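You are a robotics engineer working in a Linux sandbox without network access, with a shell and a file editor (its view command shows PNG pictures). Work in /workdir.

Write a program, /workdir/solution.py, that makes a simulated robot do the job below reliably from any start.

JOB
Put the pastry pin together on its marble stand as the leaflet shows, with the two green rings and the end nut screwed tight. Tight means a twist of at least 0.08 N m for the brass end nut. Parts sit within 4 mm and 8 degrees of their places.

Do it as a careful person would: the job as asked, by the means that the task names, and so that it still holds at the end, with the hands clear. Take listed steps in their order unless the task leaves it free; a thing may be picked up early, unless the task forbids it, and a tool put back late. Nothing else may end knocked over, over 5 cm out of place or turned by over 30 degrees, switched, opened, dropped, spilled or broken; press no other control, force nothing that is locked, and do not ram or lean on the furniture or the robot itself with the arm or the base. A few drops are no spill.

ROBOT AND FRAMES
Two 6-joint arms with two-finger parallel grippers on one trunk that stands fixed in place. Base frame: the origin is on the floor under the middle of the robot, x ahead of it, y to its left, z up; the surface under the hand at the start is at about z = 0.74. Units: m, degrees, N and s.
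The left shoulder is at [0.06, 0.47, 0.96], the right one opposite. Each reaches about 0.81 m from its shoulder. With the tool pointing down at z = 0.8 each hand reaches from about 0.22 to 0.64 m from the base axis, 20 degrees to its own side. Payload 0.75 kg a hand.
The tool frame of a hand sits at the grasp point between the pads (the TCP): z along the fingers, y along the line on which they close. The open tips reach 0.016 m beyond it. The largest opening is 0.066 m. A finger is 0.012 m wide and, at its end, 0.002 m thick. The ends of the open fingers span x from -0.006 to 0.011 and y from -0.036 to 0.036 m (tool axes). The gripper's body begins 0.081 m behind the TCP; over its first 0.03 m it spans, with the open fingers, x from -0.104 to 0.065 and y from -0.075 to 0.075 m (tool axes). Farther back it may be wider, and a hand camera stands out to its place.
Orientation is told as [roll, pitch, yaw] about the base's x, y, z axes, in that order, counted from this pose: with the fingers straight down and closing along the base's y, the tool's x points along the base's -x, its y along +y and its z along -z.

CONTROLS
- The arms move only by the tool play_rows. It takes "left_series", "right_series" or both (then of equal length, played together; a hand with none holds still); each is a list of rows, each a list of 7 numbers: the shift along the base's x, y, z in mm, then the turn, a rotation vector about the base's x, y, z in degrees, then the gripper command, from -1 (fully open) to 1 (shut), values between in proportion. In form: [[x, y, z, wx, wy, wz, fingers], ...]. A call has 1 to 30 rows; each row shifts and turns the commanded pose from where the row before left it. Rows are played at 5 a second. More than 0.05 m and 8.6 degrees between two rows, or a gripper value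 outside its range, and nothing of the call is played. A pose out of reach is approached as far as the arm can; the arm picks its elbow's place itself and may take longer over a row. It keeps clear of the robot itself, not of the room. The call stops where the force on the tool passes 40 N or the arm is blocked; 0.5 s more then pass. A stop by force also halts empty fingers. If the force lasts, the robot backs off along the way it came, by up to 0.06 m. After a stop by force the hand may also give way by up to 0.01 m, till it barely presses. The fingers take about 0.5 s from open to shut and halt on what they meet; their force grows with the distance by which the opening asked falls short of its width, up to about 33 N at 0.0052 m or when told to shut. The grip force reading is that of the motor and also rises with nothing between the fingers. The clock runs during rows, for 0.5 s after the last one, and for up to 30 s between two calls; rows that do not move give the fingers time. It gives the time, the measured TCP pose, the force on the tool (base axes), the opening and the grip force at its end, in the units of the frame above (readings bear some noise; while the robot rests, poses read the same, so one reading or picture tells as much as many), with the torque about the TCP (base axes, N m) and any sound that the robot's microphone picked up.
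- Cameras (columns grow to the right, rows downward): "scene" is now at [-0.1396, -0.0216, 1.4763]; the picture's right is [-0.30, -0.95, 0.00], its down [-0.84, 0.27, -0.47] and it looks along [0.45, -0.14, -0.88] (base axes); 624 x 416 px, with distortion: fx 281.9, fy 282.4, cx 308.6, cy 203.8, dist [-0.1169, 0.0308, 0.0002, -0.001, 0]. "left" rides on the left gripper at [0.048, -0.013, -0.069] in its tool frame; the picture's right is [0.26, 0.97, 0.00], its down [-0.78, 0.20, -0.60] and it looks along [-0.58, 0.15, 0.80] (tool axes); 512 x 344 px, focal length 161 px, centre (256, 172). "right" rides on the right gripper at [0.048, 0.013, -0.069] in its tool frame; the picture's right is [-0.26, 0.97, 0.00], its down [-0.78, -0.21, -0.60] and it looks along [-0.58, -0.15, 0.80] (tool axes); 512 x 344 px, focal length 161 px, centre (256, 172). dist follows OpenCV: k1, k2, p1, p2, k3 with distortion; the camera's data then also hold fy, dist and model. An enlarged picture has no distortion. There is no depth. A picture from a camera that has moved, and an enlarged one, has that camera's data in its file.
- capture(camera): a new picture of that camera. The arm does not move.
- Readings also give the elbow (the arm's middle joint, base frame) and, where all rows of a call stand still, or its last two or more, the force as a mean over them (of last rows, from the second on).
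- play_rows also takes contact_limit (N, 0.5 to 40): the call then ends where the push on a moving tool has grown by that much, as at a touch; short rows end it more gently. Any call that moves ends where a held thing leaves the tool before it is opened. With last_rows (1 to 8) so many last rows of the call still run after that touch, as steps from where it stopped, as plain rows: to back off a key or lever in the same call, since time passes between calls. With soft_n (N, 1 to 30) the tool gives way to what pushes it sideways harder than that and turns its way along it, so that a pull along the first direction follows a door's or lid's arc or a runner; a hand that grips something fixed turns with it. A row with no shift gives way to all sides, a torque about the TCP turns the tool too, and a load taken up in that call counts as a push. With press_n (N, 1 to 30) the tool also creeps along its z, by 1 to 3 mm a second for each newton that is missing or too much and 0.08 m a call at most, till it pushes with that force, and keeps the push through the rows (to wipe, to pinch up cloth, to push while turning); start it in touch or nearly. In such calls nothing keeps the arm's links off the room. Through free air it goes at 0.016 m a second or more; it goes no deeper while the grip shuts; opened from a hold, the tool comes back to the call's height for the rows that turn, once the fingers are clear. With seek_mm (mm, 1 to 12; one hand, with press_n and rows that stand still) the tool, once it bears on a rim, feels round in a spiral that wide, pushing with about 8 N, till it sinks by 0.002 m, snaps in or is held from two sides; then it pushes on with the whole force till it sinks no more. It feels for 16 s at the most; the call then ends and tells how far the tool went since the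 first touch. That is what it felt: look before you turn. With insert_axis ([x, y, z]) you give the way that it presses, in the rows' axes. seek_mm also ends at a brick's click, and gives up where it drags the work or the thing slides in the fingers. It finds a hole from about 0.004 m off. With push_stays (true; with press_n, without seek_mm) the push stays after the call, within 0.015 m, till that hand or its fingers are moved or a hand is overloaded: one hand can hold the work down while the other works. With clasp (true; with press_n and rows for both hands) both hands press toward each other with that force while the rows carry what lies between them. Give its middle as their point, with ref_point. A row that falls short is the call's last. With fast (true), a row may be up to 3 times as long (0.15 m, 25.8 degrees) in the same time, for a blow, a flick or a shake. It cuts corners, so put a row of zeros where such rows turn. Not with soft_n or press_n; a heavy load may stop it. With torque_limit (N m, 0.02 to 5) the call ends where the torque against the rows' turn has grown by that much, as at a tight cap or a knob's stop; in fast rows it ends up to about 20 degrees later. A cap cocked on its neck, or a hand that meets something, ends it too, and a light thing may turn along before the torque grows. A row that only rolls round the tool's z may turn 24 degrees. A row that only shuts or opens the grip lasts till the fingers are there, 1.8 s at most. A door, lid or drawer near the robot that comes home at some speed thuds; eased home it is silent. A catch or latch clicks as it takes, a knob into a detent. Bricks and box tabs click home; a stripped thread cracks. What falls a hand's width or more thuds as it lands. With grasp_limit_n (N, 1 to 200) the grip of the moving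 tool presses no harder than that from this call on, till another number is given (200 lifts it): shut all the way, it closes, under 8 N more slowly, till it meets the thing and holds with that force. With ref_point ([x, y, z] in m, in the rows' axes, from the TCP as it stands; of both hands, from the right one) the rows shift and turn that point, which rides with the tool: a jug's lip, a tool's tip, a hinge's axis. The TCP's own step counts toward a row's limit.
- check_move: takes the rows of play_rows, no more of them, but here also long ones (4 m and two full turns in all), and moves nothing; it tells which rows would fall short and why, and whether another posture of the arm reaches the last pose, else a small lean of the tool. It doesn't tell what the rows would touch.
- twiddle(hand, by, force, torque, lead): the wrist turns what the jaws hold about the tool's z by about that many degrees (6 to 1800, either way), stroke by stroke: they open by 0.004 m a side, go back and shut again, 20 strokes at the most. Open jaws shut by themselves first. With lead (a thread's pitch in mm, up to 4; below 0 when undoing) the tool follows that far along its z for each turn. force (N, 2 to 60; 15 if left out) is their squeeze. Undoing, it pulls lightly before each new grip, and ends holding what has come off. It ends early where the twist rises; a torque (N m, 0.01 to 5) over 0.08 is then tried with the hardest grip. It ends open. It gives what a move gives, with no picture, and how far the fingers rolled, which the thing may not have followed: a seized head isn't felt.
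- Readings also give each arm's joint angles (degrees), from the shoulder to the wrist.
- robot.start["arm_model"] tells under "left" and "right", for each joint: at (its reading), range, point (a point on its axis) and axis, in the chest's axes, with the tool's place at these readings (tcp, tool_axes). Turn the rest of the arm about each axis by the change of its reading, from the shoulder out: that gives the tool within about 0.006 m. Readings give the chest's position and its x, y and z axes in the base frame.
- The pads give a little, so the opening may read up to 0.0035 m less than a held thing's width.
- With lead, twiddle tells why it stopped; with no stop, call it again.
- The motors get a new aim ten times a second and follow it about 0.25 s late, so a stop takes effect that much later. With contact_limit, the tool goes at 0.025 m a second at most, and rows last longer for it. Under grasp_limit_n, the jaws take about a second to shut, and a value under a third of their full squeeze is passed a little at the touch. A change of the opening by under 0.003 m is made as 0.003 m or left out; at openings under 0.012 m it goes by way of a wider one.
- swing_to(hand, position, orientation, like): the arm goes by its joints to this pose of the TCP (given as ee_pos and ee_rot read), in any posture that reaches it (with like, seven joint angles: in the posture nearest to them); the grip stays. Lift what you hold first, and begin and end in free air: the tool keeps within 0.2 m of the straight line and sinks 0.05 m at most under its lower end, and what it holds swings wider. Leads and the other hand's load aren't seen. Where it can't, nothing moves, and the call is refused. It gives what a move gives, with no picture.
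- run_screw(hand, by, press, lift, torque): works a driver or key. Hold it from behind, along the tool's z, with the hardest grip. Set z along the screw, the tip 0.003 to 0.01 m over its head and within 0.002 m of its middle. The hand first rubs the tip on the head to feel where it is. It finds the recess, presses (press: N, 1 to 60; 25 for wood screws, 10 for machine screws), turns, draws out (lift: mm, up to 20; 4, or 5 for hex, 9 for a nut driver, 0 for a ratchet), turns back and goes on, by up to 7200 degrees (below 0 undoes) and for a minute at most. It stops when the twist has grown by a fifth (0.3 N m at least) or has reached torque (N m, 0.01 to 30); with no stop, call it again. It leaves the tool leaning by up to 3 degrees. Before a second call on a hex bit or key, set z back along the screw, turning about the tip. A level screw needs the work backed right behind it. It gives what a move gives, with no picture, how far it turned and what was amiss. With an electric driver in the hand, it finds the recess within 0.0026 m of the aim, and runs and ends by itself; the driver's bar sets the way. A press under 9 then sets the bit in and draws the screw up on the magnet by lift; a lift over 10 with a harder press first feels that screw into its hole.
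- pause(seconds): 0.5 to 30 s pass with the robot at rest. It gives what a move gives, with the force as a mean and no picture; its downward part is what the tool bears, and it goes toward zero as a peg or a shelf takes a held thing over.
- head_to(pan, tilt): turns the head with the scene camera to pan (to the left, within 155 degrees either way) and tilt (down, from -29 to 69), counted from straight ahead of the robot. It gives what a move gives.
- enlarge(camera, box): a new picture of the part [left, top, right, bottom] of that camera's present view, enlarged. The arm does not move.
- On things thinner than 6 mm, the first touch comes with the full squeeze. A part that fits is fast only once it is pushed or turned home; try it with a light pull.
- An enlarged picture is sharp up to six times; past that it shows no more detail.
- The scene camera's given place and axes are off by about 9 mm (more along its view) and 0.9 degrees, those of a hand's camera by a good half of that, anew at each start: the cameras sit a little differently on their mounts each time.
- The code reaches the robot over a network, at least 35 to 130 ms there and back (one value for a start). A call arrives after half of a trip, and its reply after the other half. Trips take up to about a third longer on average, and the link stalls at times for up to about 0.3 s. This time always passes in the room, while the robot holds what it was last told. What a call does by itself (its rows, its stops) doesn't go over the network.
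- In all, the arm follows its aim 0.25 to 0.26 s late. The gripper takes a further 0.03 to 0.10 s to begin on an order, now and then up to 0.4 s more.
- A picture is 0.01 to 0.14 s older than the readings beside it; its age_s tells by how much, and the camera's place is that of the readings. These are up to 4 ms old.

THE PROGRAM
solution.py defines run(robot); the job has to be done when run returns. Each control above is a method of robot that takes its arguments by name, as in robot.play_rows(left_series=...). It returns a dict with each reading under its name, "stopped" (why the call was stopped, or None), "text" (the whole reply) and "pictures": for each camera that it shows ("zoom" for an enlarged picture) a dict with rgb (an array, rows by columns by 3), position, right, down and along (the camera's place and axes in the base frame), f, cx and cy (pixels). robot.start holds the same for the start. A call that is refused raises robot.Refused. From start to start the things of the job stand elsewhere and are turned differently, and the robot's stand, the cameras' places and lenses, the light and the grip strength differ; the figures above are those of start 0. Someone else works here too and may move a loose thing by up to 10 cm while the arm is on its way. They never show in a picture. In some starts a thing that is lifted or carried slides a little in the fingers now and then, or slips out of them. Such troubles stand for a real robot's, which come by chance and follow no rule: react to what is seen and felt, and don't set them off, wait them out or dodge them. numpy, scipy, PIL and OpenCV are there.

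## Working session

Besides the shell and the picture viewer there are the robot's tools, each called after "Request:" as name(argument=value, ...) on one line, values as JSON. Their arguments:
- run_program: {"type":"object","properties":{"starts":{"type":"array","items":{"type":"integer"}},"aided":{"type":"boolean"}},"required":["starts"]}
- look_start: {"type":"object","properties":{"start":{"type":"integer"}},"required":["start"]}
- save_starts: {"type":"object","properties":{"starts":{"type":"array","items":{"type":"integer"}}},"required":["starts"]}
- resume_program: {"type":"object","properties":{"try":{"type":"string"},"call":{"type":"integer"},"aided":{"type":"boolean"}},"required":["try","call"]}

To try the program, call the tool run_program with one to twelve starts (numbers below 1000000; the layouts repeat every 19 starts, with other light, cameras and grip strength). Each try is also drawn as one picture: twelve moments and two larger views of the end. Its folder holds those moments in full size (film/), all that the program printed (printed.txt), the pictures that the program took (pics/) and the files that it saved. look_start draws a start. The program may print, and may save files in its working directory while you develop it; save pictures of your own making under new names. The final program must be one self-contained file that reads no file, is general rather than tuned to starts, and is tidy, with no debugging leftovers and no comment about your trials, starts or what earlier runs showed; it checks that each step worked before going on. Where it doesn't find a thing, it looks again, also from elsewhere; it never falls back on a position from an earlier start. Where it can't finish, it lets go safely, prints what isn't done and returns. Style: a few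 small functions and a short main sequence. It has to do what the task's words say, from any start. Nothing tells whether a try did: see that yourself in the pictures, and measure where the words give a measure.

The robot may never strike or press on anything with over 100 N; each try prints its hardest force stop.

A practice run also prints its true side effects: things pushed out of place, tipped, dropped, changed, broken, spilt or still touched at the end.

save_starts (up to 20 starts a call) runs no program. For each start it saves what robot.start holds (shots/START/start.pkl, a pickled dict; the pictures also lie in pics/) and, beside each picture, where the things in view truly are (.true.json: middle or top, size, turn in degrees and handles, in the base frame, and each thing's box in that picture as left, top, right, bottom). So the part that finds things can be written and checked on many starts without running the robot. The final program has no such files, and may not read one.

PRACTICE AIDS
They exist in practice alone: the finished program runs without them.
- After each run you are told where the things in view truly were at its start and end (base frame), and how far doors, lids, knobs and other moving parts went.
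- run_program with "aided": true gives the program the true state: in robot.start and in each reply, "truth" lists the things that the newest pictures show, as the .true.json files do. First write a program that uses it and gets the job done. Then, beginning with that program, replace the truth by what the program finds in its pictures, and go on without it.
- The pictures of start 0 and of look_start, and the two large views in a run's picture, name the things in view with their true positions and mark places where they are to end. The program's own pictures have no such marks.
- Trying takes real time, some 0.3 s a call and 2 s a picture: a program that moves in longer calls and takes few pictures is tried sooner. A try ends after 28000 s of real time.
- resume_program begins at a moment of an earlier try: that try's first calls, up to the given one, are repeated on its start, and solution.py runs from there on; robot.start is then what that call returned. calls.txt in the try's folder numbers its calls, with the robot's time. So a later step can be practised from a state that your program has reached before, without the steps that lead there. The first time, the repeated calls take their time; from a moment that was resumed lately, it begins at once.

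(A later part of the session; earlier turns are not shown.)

```bash
cd /workdir; md5sum solution.py final_v3.py; cat src/x_r2.py; ls; grep -n "def tight_twist" -A40 final_v3.py
```

```text
25059c189cb4978ee7e597474bb0a569  solution.py
25059c189cb4978ee7e597474bb0a569  final_v3.py
import numpy as np
from scipy.spatial.transform import Rotation as Ro
def tool(r, h):
    return Ro.from_euler('xyz', r[h + '_ee_rot'], degrees=True).as_matrix() @ np.diag([-1, 1, -1])
def run(robot):
    r = robot.start
    ax = np.array([-25, 167, 0.]); ax /= np.linalg.norm(ax)
    def felt(r):
        out = []
        for h, depth, side in (('left', 0.012, 1), ('right', 0.008, -1)):
            lever = tool(r, h)[:, 2] * depth
            out.append((np.array(r[h + '_torque']) + np.cross(lever, r[h + '_ft_force'])) @ ax * side)
        return np.round(out, 2), round(np.mean(out), 3), r['left_ft_force'], r['right_ft_force'], r.get('right_mean force'), r['right_torque'], r['right_joint angles'], r['right_gripper_width']
    print('start', *felt(r))
    for _ in range(4):
        print(*felt(robot.pause(seconds=0.5)))
E.pkl
an1.py
an2.py
an3.py
an4.py
an5.py
an6.py
an7.py
an8.py
base.py
cal.pkl
e_tmp.py
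ed.py
exp.py
final_v1.py
final_v2.py
final_v3.py
lg.sh
lib.py
m1.py
m2.py
m3.py
m4.py
m5.py
m6.py
m7.py
mk.sh
mkfinal.sh
pics
plan.py
rr.py
runs
shots
sm.sh
solution.py
src
src_v1
src_v10
src_v11
src_v2
src_v3
src_v4
src_v5
src_v6
src_v7
src_v8
src_v9
start0
t1.py
t10.py
t2.py
t20.py
t21.py
t22.py
t23.py
t24.py
t25.py
t26.py
t3.py
t4.py
t5.py
t6.py
t7.py
t8.py
t9.py
tile.py
unused.py
v
vis.py
1471:def tight_twist(torques):
1472-    """The rise of the torque over that of the free-running nut, or 0 if too small; few strokes need a margin."""
1473-    rises = np.array(torques) - np.median(torques[:FREE_STROKES])
1474-    twists = {enough: np.median(rises[-strokes:]) for strokes, enough in ENOUGH_TWIST.items()}
1475-    return max(twist if twist > enough else 0 for enough, twist in twists.items())
1476-
1477-
1478-def fit_nut(bench):
1479-    arm, nut, seat = bench.left, bench.nut, bench.seat(1, NUT_SEAT)
1480-    take_hold(bench, bench.right, bench.axle, HANDLE_GRIPS)
1481-    crank = Crank(bench)
1482-    if nut in bench.mounted():
1483-        take_hold(bench, arm, nut, NUT_GRIPS)
1484-    else:
1485-        start_nut(bench, crank)
1486-    centred = pose(gap(nut.pose, bench.cradle.pose @ shift(z=NUT_SEAT))[:3]) @ arm.pose
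1487-    for part, distance in ((bench.barrel, 0), (nut, NUT_SEAT)):
1488-        part.put(bench.cradle.pose @ shift(z=distance), part.on)
1489-    for _ in range(max(4100 // crank.angle - len(bench.torques), 12)):
1490-        if not arm.holds():
1491-            raise Trouble('the nut has slipped from the fingers')
1492-        if norm(gap(arm.pose, centred)[:3]) > 2:
1493-            arm.drag(gap(arm.pose, centred)[:3])
1494-        crank.turn()
1495-        if twist := tight_twist(bench.torques):
1496-            check_seated(bench, nut, seat, 3)
1497-            bench.twist = twist
1498-            return
1499-    raise Trouble('the nut does not get tight')
1500-
1501-
1502-def next_step(bench):
1503-    """What is to be done next, in the leaflet's order; None when the pin is finished."""
1504-    mounted = bench.mounted()
1505-
1506-    def home(part, side):
1507-        return bench.nut in mounted or part in mounted and norm(offset(part, bench.seat(side, FLANGE_SEAT))) < 3.5
1508-
1509-    for arm in bench.arms:
1510-        if not arm.calibrated:
1511-            return f'calibrate the {arm.name} arm', partial(calibrate_joints, arm=arm)
```

```bash
cd /workdir; ls runs | tail -30; cat runs/076_start3019/printed.txt; ls runs/076_start3019; sed -n 1380,1470p final_v3.py; sed -n 1500,1576p final_v3.py
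```

```text
069_start2008
070_start2008
071_start2008
072_start2008
073_start2008
074_start2008
075_start3000
075_start3001
075_start3002
075_start3003
075_start3004
075_start3005
075_start3006
075_start3007
075_start3008
075_start3009
075_start3010
075_start3011
076_start3012
076_start3013
076_start3014
076_start3015
076_start3016
076_start3017
076_start3018
076_start3019
076_start3020
076_start3021
076_start3022
076_start3023
While trying to fit the right ring: the green ring is not where it was.
While trying to screw the nut tight: the nut does not get tight.
While trying to screw the nut tight: the nut does not get tight.
While trying to screw the nut tight: the nut does not get tight.
The pin is together; the nut took a twist of 0.13 N m.
calls.txt
film
film.png
pics
printed.txt
solution.py
    arm, handle, seat = bench.left, bench.handle, bench.seat(1, FLANGE_SEAT)
    take_hold(bench, bench.right, bench.axle, HANDLE_GRIPS)
    if handle in bench.mounted():
        take_hold(bench, arm, handle, HANDLE_GRIPS)
    else:
        course = fetch(bench, handle, [arm], HANDLE_GRIPS, rod_tip(bench), (8, -80))
        slide_on(bench, course, 7, (115,), -18, -11)
        if any(advance(arm, handle, seat, out, stride=6) > 11 for out in (38, 15)):
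            raise Trouble('the handle jams on the rod')
        leave_on(arm, bench.barrel)
    push_home(bench, arm, handle, seat)


class Crank:
    """Turns the axle by its handle with the right hand, stroke by stroke.

    The arm's error is measured at both ends of the stroke, or else each stroke would draw the axle along.
    """

    def __init__(self, bench):
        self.bench, self.arm, self.stroke = bench, bench.right, []
        obstacles, fingers = bench.obstacles(bench.nut, *bench.mounted()), finger_shape(40)
        for grip in TURNING_GRIPS:
            run = []
            for spin in range(200, 341, 5):
                held = turn(z=spin) @ inv(grip.pose)
                run = run + [held] if cost(self.arm, self.tool(held), fingers, obstacles) < 12 else []
                if len(run) > len(self.stroke):
                    self.stroke = run
        if len(self.stroke) < 5:
            raise Trouble('the right hand has no room to turn the axle')
        self.last, self.arm.grip = len(self.stroke) - 1, TURNING_GRIPS[0]
        self.angle, self.errors, middle = 5 * self.last, [self.arm.error] * 2, self.last // 2
        open_hand(self.arm)
        self.arm.line(self.tool(self.stroke[middle]))
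        for end, way in enumerate((range(middle, -1, -1), range(1, self.last + 1))):
            self.swing(way)
            bench.look(self.arm, [bench.stand, *bench.mounted()], {})
            self.errors[end] = self.arm.error
        self.swing([self.last])

    def tool(self, held, out=0):
        return self.bench.cradle.pose @ turn(y=180) @ shift(z=FLANGE_SEAT + out) @ held

    def swing(self, way, out=0, learn=True):
        """Go through these places of the stroke."""
        errors, path = np.linspace(*self.errors, self.last + 1), []
        for k in way:
            self.arm.error = errors[k]
            path.append(self.arm.solve(self.tool(self.stroke[k], out)))
        if not smooth([self.arm.joints, *path], 45):
            raise Trouble('the right hand cannot follow the turn')
        self.arm.follow(path, learn)

    def turn(self, push=0):
        """One stroke and the way back; the torque that both hands feel at its end is noted."""
        shut(self.arm, self.arm.grip, self.bench.axle)
        self.swing(range(self.last - 1, -1, -1), -push, learn=False)
        self.bench.torques.append(np.mean([self.felt(arm) for arm in self.bench.arms]))
        self.arm.set_fingers(self.arm.grip.opening)
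        self.swing(range(1, self.last + 1))

    def felt(self, arm):
        """The torque about the pin's axis that the hand feels against the turning."""
        axis = self.bench.cradle.pose
        lever = np.cross((arm.pose - axis)[:3, 3] / 1000, arm.reply[arm.name + '_ft_force'])
        return (arm.reply[arm.name + '_torque'] + lever) @ axis[:3, 2] * arm.side


def start_nut(bench, crank):
    """Set the nut on the rod's tip, turn the thread in, and see that a light pull takes the barrel along."""
    arm, nut, tip = bench.left, bench.nut, bench.seat(1, ROD_LENGTH - FLANGE_SEAT)
    shut(crank.arm, crank.arm.grip, bench.axle)
    crank.arm.relax()
    course = fetch(bench, nut, [arm], NUT_GRIPS, rod_tip(bench), (10, -10))
    line_up(bench, course, 4, (50, 25), within=0.8)
    check_seated(bench, nut, tip, 10)
    advance(arm, nut, tip, -3.5, stride=1.5)
    arm.relax()
    bench.torques = []
    with suppress(Trouble):
        for _ in range(500 // crank.angle):
            crank.turn(push=2.5)
    bench.inspect(nut)
    advance(arm, nut, tip, 6, stride=2)
    bench.inspect(nut)
    if offset(nut, tip)[2] > 1:
        raise Trouble('the thread has not taken')
    leave_on(arm, bench.barrel)




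def next_step(bench):
    """What is to be done next, in the leaflet's order; None when the pin is finished."""
    mounted = bench.mounted()

    def home(part, side):
        return bench.nut in mounted or part in mounted and norm(offset(part, bench.seat(side, FLANGE_SEAT))) < 3.5

    for arm in bench.arms:
        if not arm.calibrated:
            return f'calibrate the {arm.name} arm', partial(calibrate_joints, arm=arm)
    for part, grips, before in ((bench.handle, HANDLE_GRIPS, bench.axle), (bench.nut, NUT_GRIPS, bench.handle)):
        hinders = before not in mounted and in_the_way(bench, part)
        if part not in mounted and (hinders or lies_badly(bench, part, grips)):
            return f'move the {part.name} aside', partial(move_aside, part=part)
    if bench.barrel not in mounted:
        return 'lay the barrel on the stand', lay_barrel
    if abs(offset(bench.barrel, bench.cradle)[2]) > (1.4 if bench.twist else 9):
        return 'centre the barrel', centre_barrel
    for arm in bench.arms:
        if not ring_on(bench, arm):
            return f'fit the {arm.name} ring', partial(fit_ring, arm=arm)
    if not home(bench.axle, -1):
        return 'fit the axle', fit_axle
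    if not home(bench.handle, 1):
        return 'fit the loose handle', fit_handle
    return None if bench.twist else ('screw the nut tight', fit_nut)


def get_ready(bench):
    """Set the hands' cameras right and find the things."""
    for arm in bench.arms:
        arm.swing_home()
        calibrate_camera(arm)
    bench.survey()


def hands_home(bench):
    """A hand that steadies the pin stays until the other has backed off, and leaves before a load is set down."""
    for arm in bench.arms:
        if norm(arm.joints - arm.home) > 5:
            arm.relax()
    for arm in sorted(bench.arms, key=lambda arm: arm.way_back is None):
        back_off(arm)
    for arm in sorted(bench.arms, key=lambda arm: arm.load is not None):
        withdraw(bench, arm)


def let_go(bench):
    """Set down what is held and take the hands away, as far as that can be done."""
    for arm in bench.arms * 2:
        with suppress(Trouble, bench.robot.Refused):
            withdraw(bench, arm)


def run(robot):
    bench, task, setbacks = Bench(robot), 'find the parts', 0
    bench.turn_head(HEAD_TILTS[0])
    for _ in range(MOST_STEPS):
        try:
            if not bench.things:
                get_ready(bench)
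            hands_home(bench)
            bench.refresh()
            if not (step := next_step(bench)):
                return print(f'The pin is together; the nut took a twist of {bench.twist:.2f} N m.')
            task, action = step
            action(bench)
        except (Trouble, robot.Refused) as trouble:
            print(f'While trying to {task}: {trouble}.')
            setbacks += 1
            if setbacks == MOST_SETBACKS:
                break
            bench.turn_head(HEAD_TILTS[setbacks % len(HEAD_TILTS)])
    let_go(bench)
    print(f'Not done: {task}, and the steps after it.')
```

```bash
cd /workdir; sed -n '440,470p;685,770p;930,990p' runs/076_start3019/calls.txt | cut -c1-200
```

```text
440 813.8 s play_rows
441 815.2 s play_rows
442 818.8 s play_rows
443 820.2 s play_rows
444 823.8 s play_rows
445 825.2 s play_rows
446 828.8 s play_rows
447 830.0 s play_rows
448 831.6 s play_rows
449 832.4 s play_rows
450 833.8 s play_rows
451 837.4 s play_rows
452 838.8 s play_rows
453 842.4 s play_rows
454 843.6 s play_rows
455 844.9 s play_rows
456 845.7 s play_rows
457 847.1 s play_rows
458 850.7 s play_rows
459 852.1 s play_rows
460 855.7 s play_rows
461 857.1 s play_rows
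462 860.7 s play_rows
463 862.1 s play_rows
464 865.7 s play_rows
465 867.1 s play_rows
466 870.7 s play_rows
467 871.9 s play_rows
468 875.5 s play_rows
469 876.9 s play_rows
470 880.5 s play_rows
685 1386.9 s play_rows
686 1388.3 s play_rows
687 1391.9 s play_rows
688 1393.3 s play_rows
689 1396.9 s play_rows
690 1398.3 s play_rows
691 1401.9 s play_rows
692 1403.3 s play_rows
693 1406.9 s play_rows
694 1408.3 s play_rows
695 1411.9 s play_rows
696 1413.1 s play_rows
697 1416.7 s play_rows
698 1418.1 s play_rows
699 1421.7 s play_rows
700 1423.1 s play_rows
701 1426.7 s play_rows
702 1428.1 s play_rows
703 1431.7 s play_rows
704 1433.1 s play_rows
705 1436.8 s play_rows
706 1437.9 s head_to
707 1438.0 s capture
708 1438.8 s play_rows
709 1439.6 s play_rows
710 1440.4 s play_rows
711 1442.2 s play_rows
712 1444.4 s play_rows
713 1450.3 s play_rows
714 1451.1 s swing_to
715 1453.3 s play_rows
716 1460.0 s play_rows
717 1462.6 s play_rows
718 1463.4 s swing_to
719 1463.5 s enlarge
720 1463.6 s enlarge
721 1464.1 s enlarge
722 1466.3 s play_rows
723 1472.6 s play_rows
724 1472.7 s enlarge
725 1474.4 s play_rows
726 1475.8 s play_rows
727 1475.8 s enlarge
728 1478.0 s play_rows
729 1479.2 s play_rows
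730 1480.6 s play_rows
731 1481.4 s play_rows
732 1482.2 s play_rows
733 1483.6 s play_rows
734 1487.9 s play_rows
735 1490.3 s play_rows
736 1490.4 s enlarge
737 1494.2 s play_rows
738 1494.3 s enlarge
739 1496.1 s play_rows
740 1497.4 s play_rows
741 1503.6 s play_rows
742 1503.7 s enlarge
743 1506.1 s play_rows
744 1506.2 s enlarge
745 1508.6 s play_rows
746 1509.8 s play_rows
747 1511.0 s play_rows
748 1512.4 s play_rows
749 1513.2 s play_rows
750 1514.6 s play_rows
751 1518.0 s play_rows
752 1519.4 s play_rows
753 1522.8 s play_rows
754 1524.2 s play_rows
755 1527.5 s play_rows
756 1529.0 s play_rows
757 1532.4 s play_rows
758 1533.8 s play_rows
759 1537.2 s play_rows
760 1538.6 s play_rows
761 1542.0 s play_rows
762 1543.4 s play_rows
763 1546.8 s play_rows
764 1548.2 s play_rows
765 1551.6 s play_rows
766 1553.0 s play_rows
767 1556.4 s play_rows
768 1557.8 s play_rows
769 1561.2 s play_rows
770 1562.8 s play_rows
930 1892.3 s play_rows
931 1892.4 s enlarge
932 1894.7 s play_rows
933 1895.9 s play_rows
934 1897.1 s play_rows
935 1898.3 s play_rows
936 1899.7 s play_rows
937 1900.5 s play_rows
938 1902.1 s play_rows
939 1905.5 s play_rows
940 1906.9 s play_rows
941 1910.4 s play_rows
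942 1911.5 s play_rows
943 1913.2 s play_rows
944 1914.0 s play_rows
945 1915.4 s play_rows
946 1918.8 s play_rows
947 1920.2 s play_rows
948 1923.5 s play_rows
949 1924.9 s play_rows
950 1928.4 s play_rows
951 1929.8 s play_rows
952 1933.3 s play_rows
953 1934.7 s play_rows
954 1938.1 s play_rows
955 1939.3 s play_rows
956 1942.7 s play_rows
957 1944.1 s play_rows
958 1947.5 s play_rows
959 1948.9 s play_rows
960 1952.3 s play_rows
961 1953.8 s play_rows
962 1957.2 s play_rows
963 1958.6 s play_rows
964 1962.0 s play_rows
965 1963.4 s play_rows
966 1966.8 s play_rows
967 1968.2 s play_rows
968 1971.6 s play_rows
969 1971.7 s enlarge
970 1973.1 s play_rows
971 1974.0 s play_rows
972 1974.8 s play_rows
973 1976.2 s play_rows
974 1978.3 s play_rows
975 1985.0 s play_rows
976 1985.8 s swing_to
977 1988.0 s play_rows
978 1994.7 s play_rows
979 1997.0 s play_rows
980 1997.9 s swing_to
981 1998.0 s enlarge
982 1998.1 s enlarge
983 1998.6 s enlarge
984 2000.8 s play_rows
985 2007.5 s play_rows
986 2008.5 s play_rows
987 2008.6 s enlarge
988 2010.9 s play_rows
989 2011.0 s enlarge
990 2013.3 s play_rows
```

```bash
cd /workdir; cat > src/x_r3.py <<'EOF'
import numpy as np
from scipy.spatial.transform import Rotation as Ro
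def tool(r, h):
    return Ro.from_euler('xyz', r[h + '_ee_rot'], degrees=True).as_matrix() @ np.diag([-1, 1, -1])
def run(robot):
    r = robot.start
    ax = np.array([16, 169, 0.]); ax /= np.linalg.norm(ax)
    out = []
    for h, depth, side in (('left', 0.012, 1), ('right', 0.008, -1)):
        lever = -tool(r, h)[:, 2] * depth
        out.append((np.array(r[h + '_torque']) + np.cross(lever, r[h + '_ft_force'])) @ ax * side)
    print('felt', np.round(out, 3), round(np.mean(out), 3))
    for h in ('left', 'right'):
        print(h, r[h + '_ee_pos'], r[h + '_ee_rot'], r[h + '_ft_force'], r[h + '_torque'], r[h + '_joint angles'], r[h + '_gripper_width'], np.round(tool(r, h)[:, 2], 2))
EOF
cp src/x_r3.py solution.py; grep -n "^NUT_GRIPS\|^TURNING_GRIPS\|^HANDLE_GRIPS\|^ENOUGH\|^FREE_ST" -A2 final_v3.py
```

```text
1000:HANDLE_GRIPS = [Grip(56, 50, 8, 25, 50)] + [Grip(40, tilt, 8, 25, 50, 15) for tilt in (50, 70, 90, 110)]
1001:NUT_GRIPS = [Grip(6.3, tilt, 12, 26, 48, abs(tilt - 35) / 2) for tilt in (35, 50, 15, 60)]
1002-MOVING_GRIPS = {HANDLE: [Grip(56, tilt, 8, 25, 50) for tilt in (50, 90, 130)],
1003-                NUT: [Grip(6.3, tilt, 12, 26, 48) for tilt in (35, 15, 85, 135)]}
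1004:TURNING_GRIPS = [Grip(50, tilt, 8, 25, 40) for tilt in (95, 80, 65, 50)]
1005-PRESSING_GRIPS = [Grip(0, tilt, 15.5, 12, 40, (50 - tilt) / 2) for tilt in (50, 30)]
1006-MOST_COST, HANDY_HEADING = 70, 235
--
1235:FREE_STROKES, ENOUGH_TWIST = 30, {2: 0.11, 8: 0.08}
1236-HEAD_TILTS, MOST_STEPS, MOST_SETBACKS = (46, 50, 43), 36, 12
1237-
```

Request:
resume_program(try="076_start3019", call=458, aided=true)

```text
start 3019: the program ran to its end; ended at 851 s after 0 calls; force stops 0; side effects: pin axle is still touched; pin nut is still touched; picture: runs/077_start3019/film.png
truly, at the start (base frame, m): marble pin stand middle [0.519, 0.092, 0.762], turned -95.0 degrees; pin barrel middle [0.416, 0.021, 0.781], turned -179.0 degrees; green gauge ring middle [0.523, -0.095, 0.744], turned -128.0 degrees; green gauge ring middle [0.438, -0.27, 0.744], turned -138.0 degrees; handled axle middle [0.349, -0.03, 0.766], turned 87.0 degrees; loose pin handle middle [0.381, 0.221, 0.775], turned -34.0 degrees; brass end nut middle [0.46, 0.223, 0.749], turned -48.0 degrees; notched rest middle [0.387, -0.03, 0.754], turned -89.0 degrees; orange gauge ring middle [0.525, -0.245, 0.744], turned -90.0 degrees; tamarind ball middle [0.44, 0.317, 0.755], turned -97.0 degrees; orange gauge ring middle [0.525, 0.215, 0.744], turned -90.0 degrees; pastry pin leaflet middle [0.696, -0.011, 0.873], turned -86.0 degrees
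truly, at the end (base frame, m): marble pin stand middle [0.52, 0.092, 0.762], turned -96.0 degrees; pin barrel middle [0.52, 0.091, 0.79], turned -5.0 degrees; green gauge ring middle [0.511, 0.007, 0.789], turned -6.0 degrees; green gauge ring middle [0.528, 0.175, 0.79], turned 175.0 degrees; handled axle middle [0.519, 0.09, 0.789], turned -6.0 degrees; loose pin handle middle [0.531, 0.216, 0.789], turned 175.0 degrees; brass end nut middle [0.535, 0.259, 0.79], turned -5.0 degrees; coconut tart middle [0.525, 0.317, 0.751], turned -90.0 degrees; orange gauge ring middle [0.525, 0.215, 0.744], turned -90.0 degrees; pink coconut square middle [0.61, 0.317, 0.754], turned -83.0 degrees; tamarind ball middle [0.44, 0.317, 0.755], turned -97.0 degrees; coconut drop middle [0.525, 0.393, 0.754], turned -90.0 degrees; notched rest middle [0.392, -0.025, 0.754], turned -88.0 degrees; pink coconut square middle [0.61, 0.393, 0.754], turned -83.0 degrees; coconut tart middle [0.44, 0.393, 0.751], turned -97.0 degrees; pastry pin leaflet middle [0.696, -0.011, 0.873], turned -86.0 degrees
felt [0.082 0.303] 0.193
left [0.5331, 0.2628, 0.7967] [-26.4, -54.6, -72.9] [2.8, -1.2, -0.8] [0.03, 0.06, -0.07] [4.6, 54.9, 0.0, 72.9, 59.4, 78.2, -109.7] 0.0252 [-0.21 -0.83 -0.52]
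right [0.5078, -0.0489, 0.8029] [2.6, -11.6, 78.2] [-11.4, -8.0, 1.9] [-0.01, -0.22, 0.13] [40.3, 61.7, 0.0, 38.3, 9.6, 72.7, -40.5] 0.0241 [-0.    0.21 -0.98]
```

Request:
resume_program(try="076_start3019", call=462, aided=true)

```text
start 3019: the program ran to its end; ended at 861 s after 0 calls; force stops 0; side effects: pin axle is still touched; pin nut is still touched; picture: runs/078_start3019/film.png
truly, at the start (base frame, m): marble pin stand middle [0.519, 0.092, 0.762], turned -95.0 degrees; pin barrel middle [0.416, 0.021, 0.781], turned -179.0 degrees; green gauge ring middle [0.523, -0.095, 0.744], turned -128.0 degrees; green gauge ring middle [0.438, -0.27, 0.744], turned -138.0 degrees; handled axle middle [0.349, -0.03, 0.766], turned 87.0 degrees; loose pin handle middle [0.381, 0.221, 0.775], turned -34.0 degrees; brass end nut middle [0.46, 0.223, 0.749], turned -48.0 degrees; notched rest middle [0.387, -0.03, 0.754], turned -89.0 degrees; orange gauge ring middle [0.525, -0.245, 0.744], turned -90.0 degrees; tamarind ball middle [0.44, 0.317, 0.755], turned -97.0 degrees; orange gauge ring middle [0.525, 0.215, 0.744], turned -90.0 degrees; pastry pin leaflet middle [0.696, -0.011, 0.873], turned -86.0 degrees
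truly, at the end (base frame, m): marble pin stand middle [0.52, 0.092, 0.762], turned -96.0 degrees; pin barrel middle [0.519, 0.091, 0.79], turned -5.0 degrees; green gauge ring middle [0.511, 0.007, 0.789], turned -6.0 degrees; green gauge ring middle [0.528, 0.175, 0.79], turned 174.0 degrees; handled axle middle [0.519, 0.09, 0.789], turned -5.0 degrees; loose pin handle middle [0.531, 0.215, 0.789], turned 175.0 degrees; brass end nut middle [0.534, 0.259, 0.79], turned -5.0 degrees; coconut tart middle [0.525, 0.317, 0.751], turned -90.0 degrees; orange gauge ring middle [0.525, 0.215, 0.744], turned -90.0 degrees; pink coconut square middle [0.61, 0.317, 0.754], turned -83.0 degrees; tamarind ball middle [0.44, 0.317, 0.755], turned -97.0 degrees; coconut drop middle [0.525, 0.393, 0.754], turned -90.0 degrees; notched rest middle [0.392, -0.025, 0.754], turned -88.0 degrees; pink coconut square middle [0.61, 0.393, 0.754], turned -83.0 degrees; coconut tart middle [0.44, 0.393, 0.751], turned -97.0 degrees; pastry pin leaflet middle [0.696, -0.011, 0.873], turned -86.0 degrees
felt [0.071 0.291] 0.181
left [0.533, 0.2627, 0.7967] [-26.4, -54.6, -72.9] [2.1, -1.2, -0.6] [0.07, 0.05, -0.05] [4.6, 54.9, 0.0, 72.9, 59.4, 78.2, -109.7] 0.0252 [-0.21 -0.83 -0.52]
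right [0.5077, -0.049, 0.8022] [2.8, -12.1, 78.1] [-11.3, -8.4, 2.4] [-0.1, -0.2, 0.12] [40.1, 61.3, 0.0, 39.2, 10.1, 72.0, -40.8] 0.024 [-0.    0.21 -0.98]
```

Request:
resume_program(try="076_start3019", call=482, aided=true)

```text
start 3019: the program ran to its end; ended at 910 s after 0 calls; force stops 0; side effects: pin axle is still touched; pin nut is still touched; picture: runs/079_start3019/film.png
truly, at the start (base frame, m): marble pin stand middle [0.519, 0.092, 0.762], turned -95.0 degrees; pin barrel middle [0.416, 0.021, 0.781], turned -179.0 degrees; green gauge ring middle [0.523, -0.095, 0.744], turned -128.0 degrees; green gauge ring middle [0.438, -0.27, 0.744], turned -138.0 degrees; handled axle middle [0.349, -0.03, 0.766], turned 87.0 degrees; loose pin handle middle [0.381, 0.221, 0.775], turned -34.0 degrees; brass end nut middle [0.46, 0.223, 0.749], turned -48.0 degrees; notched rest middle [0.387, -0.03, 0.754], turned -89.0 degrees; orange gauge ring middle [0.525, -0.245, 0.744], turned -90.0 degrees; tamarind ball middle [0.44, 0.317, 0.755], turned -97.0 degrees; orange gauge ring middle [0.525, 0.215, 0.744], turned -90.0 degrees; pastry pin leaflet middle [0.696, -0.011, 0.873], turned -86.0 degrees
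truly, at the end (base frame, m): marble pin stand middle [0.519, 0.092, 0.762], turned -96.0 degrees; pin barrel middle [0.519, 0.09, 0.79], turned -5.0 degrees; green gauge ring middle [0.51, 0.006, 0.789], turned -6.0 degrees; green gauge ring middle [0.527, 0.174, 0.79], turned 174.0 degrees; handled axle middle [0.518, 0.091, 0.789], turned -6.0 degrees; loose pin handle middle [0.53, 0.215, 0.789], turned -5.0 degrees; brass end nut middle [0.534, 0.259, 0.79], turned -5.0 degrees; coconut tart middle [0.525, 0.317, 0.751], turned -90.0 degrees; orange gauge ring middle [0.525, 0.215, 0.744], turned -90.0 degrees; pink coconut square middle [0.61, 0.317, 0.754], turned -83.0 degrees; tamarind ball middle [0.44, 0.317, 0.755], turned -97.0 degrees; coconut drop middle [0.525, 0.393, 0.754], turned -90.0 degrees; notched rest middle [0.392, -0.025, 0.754], turned -88.0 degrees; pink coconut square middle [0.61, 0.393, 0.754], turned -83.0 degrees; coconut tart middle [0.44, 0.393, 0.751], turned -97.0 degrees; pastry pin leaflet middle [0.696, -0.011, 0.873], turned -86.0 degrees
felt [0.052 0.271] 0.161
left [0.5326, 0.2622, 0.7969] [-26.4, -54.6, -73.1] [1.1, -1.2, -0.3] [0.04, 0.04, -0.06] [4.7, 54.8, 0.0, 72.9, 59.4, 78.2, -109.8] 0.0252 [-0.21 -0.83 -0.52]
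right [0.507, -0.0491, 0.8011] [2.9, -11.7, 78.2] [-12.7, -9.4, 1.8] [-0.1, -0.17, 0.12] [40.2, 61.6, 0.0, 38.8, 9.9, 72.4, -40.7] 0.024 [-0.01  0.21 -0.98]
```

Request:
resume_program(try="076_start3019", call=695, aided=true)

```text
start 3019: the program ran to its end; ended at 1412 s after 0 calls; force stops 0; side effects: pin axle is still touched; pin nut is still touched; picture: runs/080_start3019/film.png
truly, at the start (base frame, m): marble pin stand middle [0.519, 0.092, 0.762], turned -95.0 degrees; pin barrel middle [0.416, 0.021, 0.781], turned -179.0 degrees; green gauge ring middle [0.523, -0.095, 0.744], turned -128.0 degrees; green gauge ring middle [0.438, -0.27, 0.744], turned -138.0 degrees; handled axle middle [0.349, -0.03, 0.766], turned 87.0 degrees; loose pin handle middle [0.381, 0.221, 0.775], turned -34.0 degrees; brass end nut middle [0.46, 0.223, 0.749], turned -48.0 degrees; notched rest middle [0.387, -0.03, 0.754], turned -89.0 degrees; orange gauge ring middle [0.525, -0.245, 0.744], turned -90.0 degrees; tamarind ball middle [0.44, 0.317, 0.755], turned -97.0 degrees; orange gauge ring middle [0.525, 0.215, 0.744], turned -90.0 degrees; pastry pin leaflet middle [0.696, -0.011, 0.873], turned -86.0 degrees
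truly, at the end (base frame, m): marble pin stand middle [0.518, 0.092, 0.762], turned -96.0 degrees; pin barrel middle [0.518, 0.09, 0.79], turned -6.0 degrees; green gauge ring middle [0.51, 0.006, 0.789], turned -6.0 degrees; green gauge ring middle [0.526, 0.175, 0.789], turned 174.0 degrees; handled axle middle [0.518, 0.095, 0.789], turned 173.0 degrees; loose pin handle middle [0.53, 0.216, 0.788], turned -6.0 degrees; brass end nut middle [0.534, 0.26, 0.789], turned -6.0 degrees; coconut tart middle [0.525, 0.317, 0.751], turned -90.0 degrees; orange gauge ring middle [0.525, 0.215, 0.744], turned -90.0 degrees; pink coconut square middle [0.61, 0.317, 0.754], turned -83.0 degrees; tamarind ball middle [0.44, 0.317, 0.755], turned -97.0 degrees; coconut drop middle [0.525, 0.393, 0.754], turned -90.0 degrees; notched rest middle [0.392, -0.025, 0.754], turned -88.0 degrees; pink coconut square middle [0.61, 0.393, 0.754], turned -83.0 degrees; coconut tart middle [0.44, 0.393, 0.751], turned -97.0 degrees; pastry pin leaflet middle [0.696, -0.011, 0.873], turned -86.0 degrees
felt [0.107 0.305] 0.206
left [0.5337, 0.2637, 0.7954] [-30.6, -52.5, -71.1] [-0.6, -0.4, 0.6] [0.13, 0.1, 0.01] [4.8, 56.8, 0.0, 68.8, 57.0, 81.4, -105.4] 0.0253 [-0.26 -0.81 -0.52]
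right [0.5059, -0.0492, 0.8007] [3.2, -11.6, 78.1] [-13.7, -9.9, 1.7] [-0.06, -0.2, -0.02] [40.2, 61.6, 0.0, 38.8, 10.1, 72.6, -40.7] 0.0242 [-0.01  0.21 -0.98]
```

Request:
resume_program(try="076_start3019", call=703, aided=true)

```text
start 3019: the program ran to its end; ended at 1432 s after 0 calls; force stops 0; side effects: pin axle is still touched; pin nut is still touched; picture: runs/081_start3019/film.png
truly, at the start (base frame, m): marble pin stand middle [0.519, 0.092, 0.762], turned -95.0 degrees; pin barrel middle [0.416, 0.021, 0.781], turned -179.0 degrees; green gauge ring middle [0.523, -0.095, 0.744], turned -128.0 degrees; green gauge ring middle [0.438, -0.27, 0.744], turned -138.0 degrees; handled axle middle [0.349, -0.03, 0.766], turned 87.0 degrees; loose pin handle middle [0.381, 0.221, 0.775], turned -34.0 degrees; brass end nut middle [0.46, 0.223, 0.749], turned -48.0 degrees; notched rest middle [0.387, -0.03, 0.754], turned -89.0 degrees; orange gauge ring middle [0.525, -0.245, 0.744], turned -90.0 degrees; tamarind ball middle [0.44, 0.317, 0.755], turned -97.0 degrees; orange gauge ring middle [0.525, 0.215, 0.744], turned -90.0 degrees; pastry pin leaflet middle [0.696, -0.011, 0.873], turned -86.0 degrees
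truly, at the end (base frame, m): marble pin stand middle [0.518, 0.092, 0.762], turned -96.0 degrees; pin barrel middle [0.518, 0.09, 0.79], turned -6.0 degrees; green gauge ring middle [0.51, 0.006, 0.789], turned -6.0 degrees; green gauge ring middle [0.526, 0.175, 0.789], turned 174.0 degrees; handled axle middle [0.518, 0.095, 0.789], turned 174.0 degrees; loose pin handle middle [0.53, 0.215, 0.788], turned -6.0 degrees; brass end nut middle [0.534, 0.259, 0.789], turned -6.0 degrees; coconut tart middle [0.525, 0.317, 0.751], turned -90.0 degrees; orange gauge ring middle [0.525, 0.215, 0.744], turned -90.0 degrees; pink coconut square middle [0.61, 0.317, 0.754], turned -83.0 degrees; tamarind ball middle [0.44, 0.317, 0.755], turned -97.0 degrees; coconut drop middle [0.525, 0.393, 0.754], turned -90.0 degrees; notched rest middle [0.392, -0.025, 0.754], turned -88.0 degrees; pink coconut square middle [0.61, 0.393, 0.754], turned -83.0 degrees; coconut tart middle [0.44, 0.393, 0.751], turned -97.0 degrees; pastry pin leaflet middle [0.696, -0.011, 0.873], turned -86.0 degrees
felt [0.102 0.304] 0.203
left [0.5337, 0.2631, 0.7955] [-30.7, -52.6, -71.0] [-0.1, -0.6, 0.3] [0.04, 0.1, 0.06] [4.9, 56.8, 0.0, 68.8, 57.2, 81.4, -105.5] 0.0253 [-0.26 -0.81 -0.52]
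right [0.5061, -0.0493, 0.8006] [3.0, -11.6, 78.0] [-12.2, -8.6, 2.1] [-0.06, -0.21, -0.02] [40.3, 61.5, 0.0, 39.0, 9.9, 72.4, -40.5] 0.0242 [-0.01  0.21 -0.98]
```

Request:
resume_program(try="076_start3019", call=759, aided=true)

```text
start 3019: the program ran to its end; ended at 1537 s after 0 calls; force stops 0; side effects: pin axle is still touched; pin nut is still touched; picture: runs/082_start3019/film.png
truly, at the start (base frame, m): marble pin stand middle [0.519, 0.092, 0.762], turned -95.0 degrees; pin barrel middle [0.416, 0.021, 0.781], turned -179.0 degrees; green gauge ring middle [0.523, -0.095, 0.744], turned -128.0 degrees; green gauge ring middle [0.438, -0.27, 0.744], turned -138.0 degrees; handled axle middle [0.349, -0.03, 0.766], turned 87.0 degrees; loose pin handle middle [0.381, 0.221, 0.775], turned -34.0 degrees; brass end nut middle [0.46, 0.223, 0.749], turned -48.0 degrees; notched rest middle [0.387, -0.03, 0.754], turned -89.0 degrees; orange gauge ring middle [0.525, -0.245, 0.744], turned -90.0 degrees; tamarind ball middle [0.44, 0.317, 0.755], turned -97.0 degrees; orange gauge ring middle [0.525, 0.215, 0.744], turned -90.0 degrees; pastry pin leaflet middle [0.696, -0.011, 0.873], turned -86.0 degrees
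truly, at the end (base frame, m): marble pin stand middle [0.518, 0.092, 0.762], turned -96.0 degrees; pin barrel middle [0.518, 0.09, 0.79], turned -6.0 degrees; green gauge ring middle [0.51, 0.006, 0.789], turned -6.0 degrees; green gauge ring middle [0.526, 0.175, 0.789], turned 174.0 degrees; handled axle middle [0.518, 0.094, 0.789], turned -6.0 degrees; loose pin handle middle [0.53, 0.215, 0.788], turned -6.0 degrees; brass end nut middle [0.535, 0.258, 0.789], turned -6.0 degrees; coconut tart middle [0.525, 0.317, 0.751], turned -90.0 degrees; orange gauge ring middle [0.525, 0.215, 0.744], turned -90.0 degrees; pink coconut square middle [0.61, 0.317, 0.754], turned -83.0 degrees; tamarind ball middle [0.44, 0.317, 0.755], turned -97.0 degrees; coconut drop middle [0.525, 0.393, 0.754], turned -90.0 degrees; notched rest middle [0.392, -0.025, 0.754], turned -88.0 degrees; pink coconut square middle [0.61, 0.393, 0.754], turned -83.0 degrees; coconut tart middle [0.44, 0.393, 0.751], turned -97.0 degrees; pastry pin leaflet middle [0.696, -0.011, 0.873], turned -86.0 degrees
felt [0.09  0.318] 0.204
left [0.5318, 0.2633, 0.7976] [-7.2, -54.4, -89.8] [-0.9, -0.3, 0.5] [0.07, 0.09, -0.01] [5.2, 50.2, 0.0, 79.8, 59.8, 70.4, -120.7] 0.0252 [-0.12 -0.81 -0.58]
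right [0.5062, -0.0486, 0.8008] [2.9, -11.5, 78.0] [-12.9, -9.2, 2.4] [-0.05, -0.22, 0.0] [40.4, 61.7, 0.0, 38.5, 9.7, 72.6, -40.3] 0.0242 [-0.01  0.21 -0.98]
```

Request:
resume_program(try="076_start3019", call=849, aided=true)

```text
start 3019: the program ran to its end; ended at 1726 s after 0 calls; force stops 0; side effects: pin axle is still touched; pin nut is still touched; picture: runs/083_start3019/film.png
truly, at the start (base frame, m): marble pin stand middle [0.519, 0.092, 0.762], turned -95.0 degrees; pin barrel middle [0.416, 0.021, 0.781], turned -179.0 degrees; green gauge ring middle [0.523, -0.095, 0.744], turned -128.0 degrees; green gauge ring middle [0.438, -0.27, 0.744], turned -138.0 degrees; handled axle middle [0.349, -0.03, 0.766], turned 87.0 degrees; loose pin handle middle [0.381, 0.221, 0.775], turned -34.0 degrees; brass end nut middle [0.46, 0.223, 0.749], turned -48.0 degrees; notched rest middle [0.387, -0.03, 0.754], turned -89.0 degrees; orange gauge ring middle [0.525, -0.245, 0.744], turned -90.0 degrees; tamarind ball middle [0.44, 0.317, 0.755], turned -97.0 degrees; orange gauge ring middle [0.525, 0.215, 0.744], turned -90.0 degrees; pastry pin leaflet middle [0.696, -0.011, 0.873], turned -86.0 degrees
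truly, at the end (base frame, m): marble pin stand middle [0.518, 0.092, 0.762], turned -96.0 degrees; pin barrel middle [0.518, 0.089, 0.79], turned -6.0 degrees; green gauge ring middle [0.51, 0.005, 0.789], turned -6.0 degrees; green gauge ring middle [0.526, 0.174, 0.789], turned 174.0 degrees; handled axle middle [0.518, 0.093, 0.789], turned -6.0 degrees; loose pin handle middle [0.53, 0.214, 0.788], turned -6.0 degrees; brass end nut middle [0.534, 0.258, 0.789], turned -6.0 degrees; coconut tart middle [0.525, 0.317, 0.751], turned -90.0 degrees; orange gauge ring middle [0.525, 0.215, 0.744], turned -90.0 degrees; pink coconut square middle [0.61, 0.317, 0.754], turned -83.0 degrees; tamarind ball middle [0.44, 0.317, 0.755], turned -97.0 degrees; coconut drop middle [0.525, 0.393, 0.754], turned -90.0 degrees; notched rest middle [0.392, -0.025, 0.754], turned -88.0 degrees; pink coconut square middle [0.61, 0.393, 0.754], turned -83.0 degrees; coconut tart middle [0.44, 0.393, 0.751], turned -97.0 degrees; pastry pin leaflet middle [0.696, -0.011, 0.873], turned -86.0 degrees
felt [0.086 0.341] 0.214
left [0.5311, 0.2621, 0.797] [-6.6, -54.4, -90.6] [-0.3, -0.4, -0.1] [0.09, 0.08, 0.01] [5.4, 50.2, 0.0, 79.9, 59.9, 70.2, -121.2] 0.0252 [-0.12 -0.81 -0.58]
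right [0.5058, -0.0485, 0.8011] [2.6, -11.3, 78.2] [-12.4, -8.3, 1.9] [-0.01, -0.25, -0.03] [40.5, 61.6, 0.0, 38.8, 9.4, 72.5, -40.3] 0.0241 [-0.    0.2  -0.98]
```

Request:
resume_program(try="076_start3019", call=950, aided=true)

```text
start 3019: the program ran to its end; ended at 1928 s after 0 calls; force stops 0; side effects: pin axle is still touched; pin nut is still touched; picture: runs/084_start3019/film.png
truly, at the start (base frame, m): marble pin stand middle [0.519, 0.092, 0.762], turned -95.0 degrees; pin barrel middle [0.416, 0.021, 0.781], turned -179.0 degrees; green gauge ring middle [0.523, -0.095, 0.744], turned -128.0 degrees; green gauge ring middle [0.438, -0.27, 0.744], turned -138.0 degrees; handled axle middle [0.349, -0.03, 0.766], turned 87.0 degrees; loose pin handle middle [0.381, 0.221, 0.775], turned -34.0 degrees; brass end nut middle [0.46, 0.223, 0.749], turned -48.0 degrees; notched rest middle [0.387, -0.03, 0.754], turned -89.0 degrees; orange gauge ring middle [0.525, -0.245, 0.744], turned -90.0 degrees; tamarind ball middle [0.44, 0.317, 0.755], turned -97.0 degrees; orange gauge ring middle [0.525, 0.215, 0.744], turned -90.0 degrees; pastry pin leaflet middle [0.696, -0.011, 0.873], turned -86.0 degrees
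truly, at the end (base frame, m): marble pin stand middle [0.518, 0.092, 0.762], turned -95.0 degrees; pin barrel middle [0.518, 0.088, 0.79], turned -5.0 degrees; green gauge ring middle [0.509, 0.004, 0.789], turned -5.0 degrees; green gauge ring middle [0.526, 0.173, 0.789], turned 175.0 degrees; handled axle middle [0.518, 0.093, 0.789], turned -5.0 degrees; loose pin handle middle [0.529, 0.214, 0.788], turned 173.0 degrees; brass end nut middle [0.533, 0.257, 0.789], turned -5.0 degrees; coconut tart middle [0.525, 0.317, 0.751], turned -90.0 degrees; orange gauge ring middle [0.525, 0.215, 0.744], turned -90.0 degrees; pink coconut square middle [0.61, 0.317, 0.754], turned -83.0 degrees; tamarind ball middle [0.44, 0.317, 0.755], turned -97.0 degrees; coconut drop middle [0.525, 0.393, 0.754], turned -90.0 degrees; notched rest middle [0.392, -0.025, 0.754], turned -88.0 degrees; pink coconut square middle [0.61, 0.393, 0.754], turned -83.0 degrees; coconut tart middle [0.44, 0.393, 0.751], turned -97.0 degrees; pastry pin leaflet middle [0.696, -0.011, 0.873], turned -86.0 degrees
felt [0.111 0.398] 0.255
left [0.5283, 0.2619, 0.7987] [9.8, -55.2, -104.4] [-0.3, -0.7, 0.5] [0.14, 0.1, 0.03] [5.2, 47.4, 0.0, 86.5, 65.3, 65.2, -134.4] 0.0252 [-0.04 -0.83 -0.56]
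right [0.5066, -0.0484, 0.8033] [2.7, -11.8, 78.3] [-13.2, -8.9, 1.8] [-0.03, -0.3, 0.07] [40.3, 61.3, 0.0, 38.9, 9.8, 72.4, -40.7] 0.0242 [-0.    0.21 -0.98]
```

Request:
resume_program(try="076_start3019", call=962, aided=true)

```text
start 3019: the program ran to its end; ended at 1957 s after 0 calls; force stops 0; side effects: pin axle is still touched; pin nut is still touched; picture: runs/085_start3019/film.png
truly, at the start (base frame, m): marble pin stand middle [0.519, 0.092, 0.762], turned -95.0 degrees; pin barrel middle [0.416, 0.021, 0.781], turned -179.0 degrees; green gauge ring middle [0.523, -0.095, 0.744], turned -128.0 degrees; green gauge ring middle [0.438, -0.27, 0.744], turned -138.0 degrees; handled axle middle [0.349, -0.03, 0.766], turned 87.0 degrees; loose pin handle middle [0.381, 0.221, 0.775], turned -34.0 degrees; brass end nut middle [0.46, 0.223, 0.749], turned -48.0 degrees; notched rest middle [0.387, -0.03, 0.754], turned -89.0 degrees; orange gauge ring middle [0.525, -0.245, 0.744], turned -90.0 degrees; tamarind ball middle [0.44, 0.317, 0.755], turned -97.0 degrees; orange gauge ring middle [0.525, 0.215, 0.744], turned -90.0 degrees; pastry pin leaflet middle [0.696, -0.011, 0.873], turned -86.0 degrees
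truly, at the end (base frame, m): marble pin stand middle [0.518, 0.092, 0.762], turned -95.0 degrees; pin barrel middle [0.518, 0.089, 0.79], turned -5.0 degrees; green gauge ring middle [0.51, 0.004, 0.789], turned -5.0 degrees; green gauge ring middle [0.526, 0.173, 0.789], turned 175.0 degrees; handled axle middle [0.518, 0.093, 0.789], turned -5.0 degrees; loose pin handle middle [0.529, 0.214, 0.788], turned 174.0 degrees; brass end nut middle [0.533, 0.258, 0.789], turned -5.0 degrees; coconut tart middle [0.525, 0.317, 0.751], turned -90.0 degrees; orange gauge ring middle [0.525, 0.215, 0.744], turned -90.0 degrees; pink coconut square middle [0.61, 0.317, 0.754], turned -83.0 degrees; tamarind ball middle [0.44, 0.317, 0.755], turned -97.0 degrees; coconut drop middle [0.525, 0.393, 0.754], turned -90.0 degrees; notched rest middle [0.392, -0.025, 0.754], turned -88.0 degrees; pink coconut square middle [0.61, 0.393, 0.754], turned -83.0 degrees; coconut tart middle [0.44, 0.393, 0.751], turned -97.0 degrees; pastry pin leaflet middle [0.696, -0.011, 0.873], turned -86.0 degrees
felt [0.134 0.4  ] 0.267
left [0.5283, 0.2621, 0.7987] [9.9, -55.1, -104.5] [0.3, -0.5, 0.5] [0.13, 0.12, -0.04] [5.2, 47.4, 0.0, 86.4, 65.3, 65.3, -134.4] 0.0252 [-0.04 -0.83 -0.56]
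right [0.5066, -0.048, 0.803] [2.9, -11.7, 78.3] [-13.4, -9.0, 1.8] [-0.03, -0.3, 0.06] [40.3, 61.7, 0.0, 38.1, 9.8, 72.9, -40.6] 0.0242 [-0.01  0.21 -0.98]
```

Request:
resume_program(try="076_start3019", call=966, aided=true)

```text
start 3019: the program ran to its end; ended at 1967 s after 0 calls; force stops 0; side effects: pin axle is still touched; pin nut is still touched; picture: runs/086_start3019/film.png
truly, at the start (base frame, m): marble pin stand middle [0.519, 0.092, 0.762], turned -95.0 degrees; pin barrel middle [0.416, 0.021, 0.781], turned -179.0 degrees; green gauge ring middle [0.523, -0.095, 0.744], turned -128.0 degrees; green gauge ring middle [0.438, -0.27, 0.744], turned -138.0 degrees; handled axle middle [0.349, -0.03, 0.766], turned 87.0 degrees; loose pin handle middle [0.381, 0.221, 0.775], turned -34.0 degrees; brass end nut middle [0.46, 0.223, 0.749], turned -48.0 degrees; notched rest middle [0.387, -0.03, 0.754], turned -89.0 degrees; orange gauge ring middle [0.525, -0.245, 0.744], turned -90.0 degrees; tamarind ball middle [0.44, 0.317, 0.755], turned -97.0 degrees; orange gauge ring middle [0.525, 0.215, 0.744], turned -90.0 degrees; pastry pin leaflet middle [0.696, -0.011, 0.873], turned -86.0 degrees
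truly, at the end (base frame, m): marble pin stand middle [0.518, 0.092, 0.762], turned -95.0 degrees; pin barrel middle [0.518, 0.089, 0.79], turned -5.0 degrees; green gauge ring middle [0.51, 0.004, 0.789], turned -5.0 degrees; green gauge ring middle [0.526, 0.173, 0.789], turned 175.0 degrees; handled axle middle [0.518, 0.093, 0.789], turned -5.0 degrees; loose pin handle middle [0.529, 0.213, 0.788], turned 174.0 degrees; brass end nut middle [0.533, 0.257, 0.789], turned -5.0 degrees; coconut tart middle [0.525, 0.317, 0.751], turned -90.0 degrees; orange gauge ring middle [0.525, 0.215, 0.744], turned -90.0 degrees; pink coconut square middle [0.61, 0.317, 0.754], turned -83.0 degrees; tamarind ball middle [0.44, 0.317, 0.755], turned -97.0 degrees; coconut drop middle [0.525, 0.393, 0.754], turned -90.0 degrees; notched rest middle [0.392, -0.025, 0.754], turned -88.0 degrees; pink coconut square middle [0.61, 0.393, 0.754], turned -83.0 degrees; coconut tart middle [0.44, 0.393, 0.751], turned -97.0 degrees; pastry pin leaflet middle [0.696, -0.011, 0.873], turned -86.0 degrees
felt [0.151 0.38 ] 0.266
left [0.5282, 0.2616, 0.7988] [9.8, -55.2, -104.5] [0.4, -0.5, 0.5] [0.09, 0.14, 0.02] [5.2, 47.4, 0.0, 86.4, 65.3, 65.3, -134.4] 0.0252 [-0.04 -0.83 -0.56]
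right [0.5067, -0.0481, 0.8033] [2.7, -11.4, 78.1] [-14.2, -10.1, 2.2] [-0.08, -0.27, 0.14] [40.4, 61.8, 0.0, 37.9, 9.5, 73.2, -40.2] 0.0242 [-0.01  0.2  -0.98]
```

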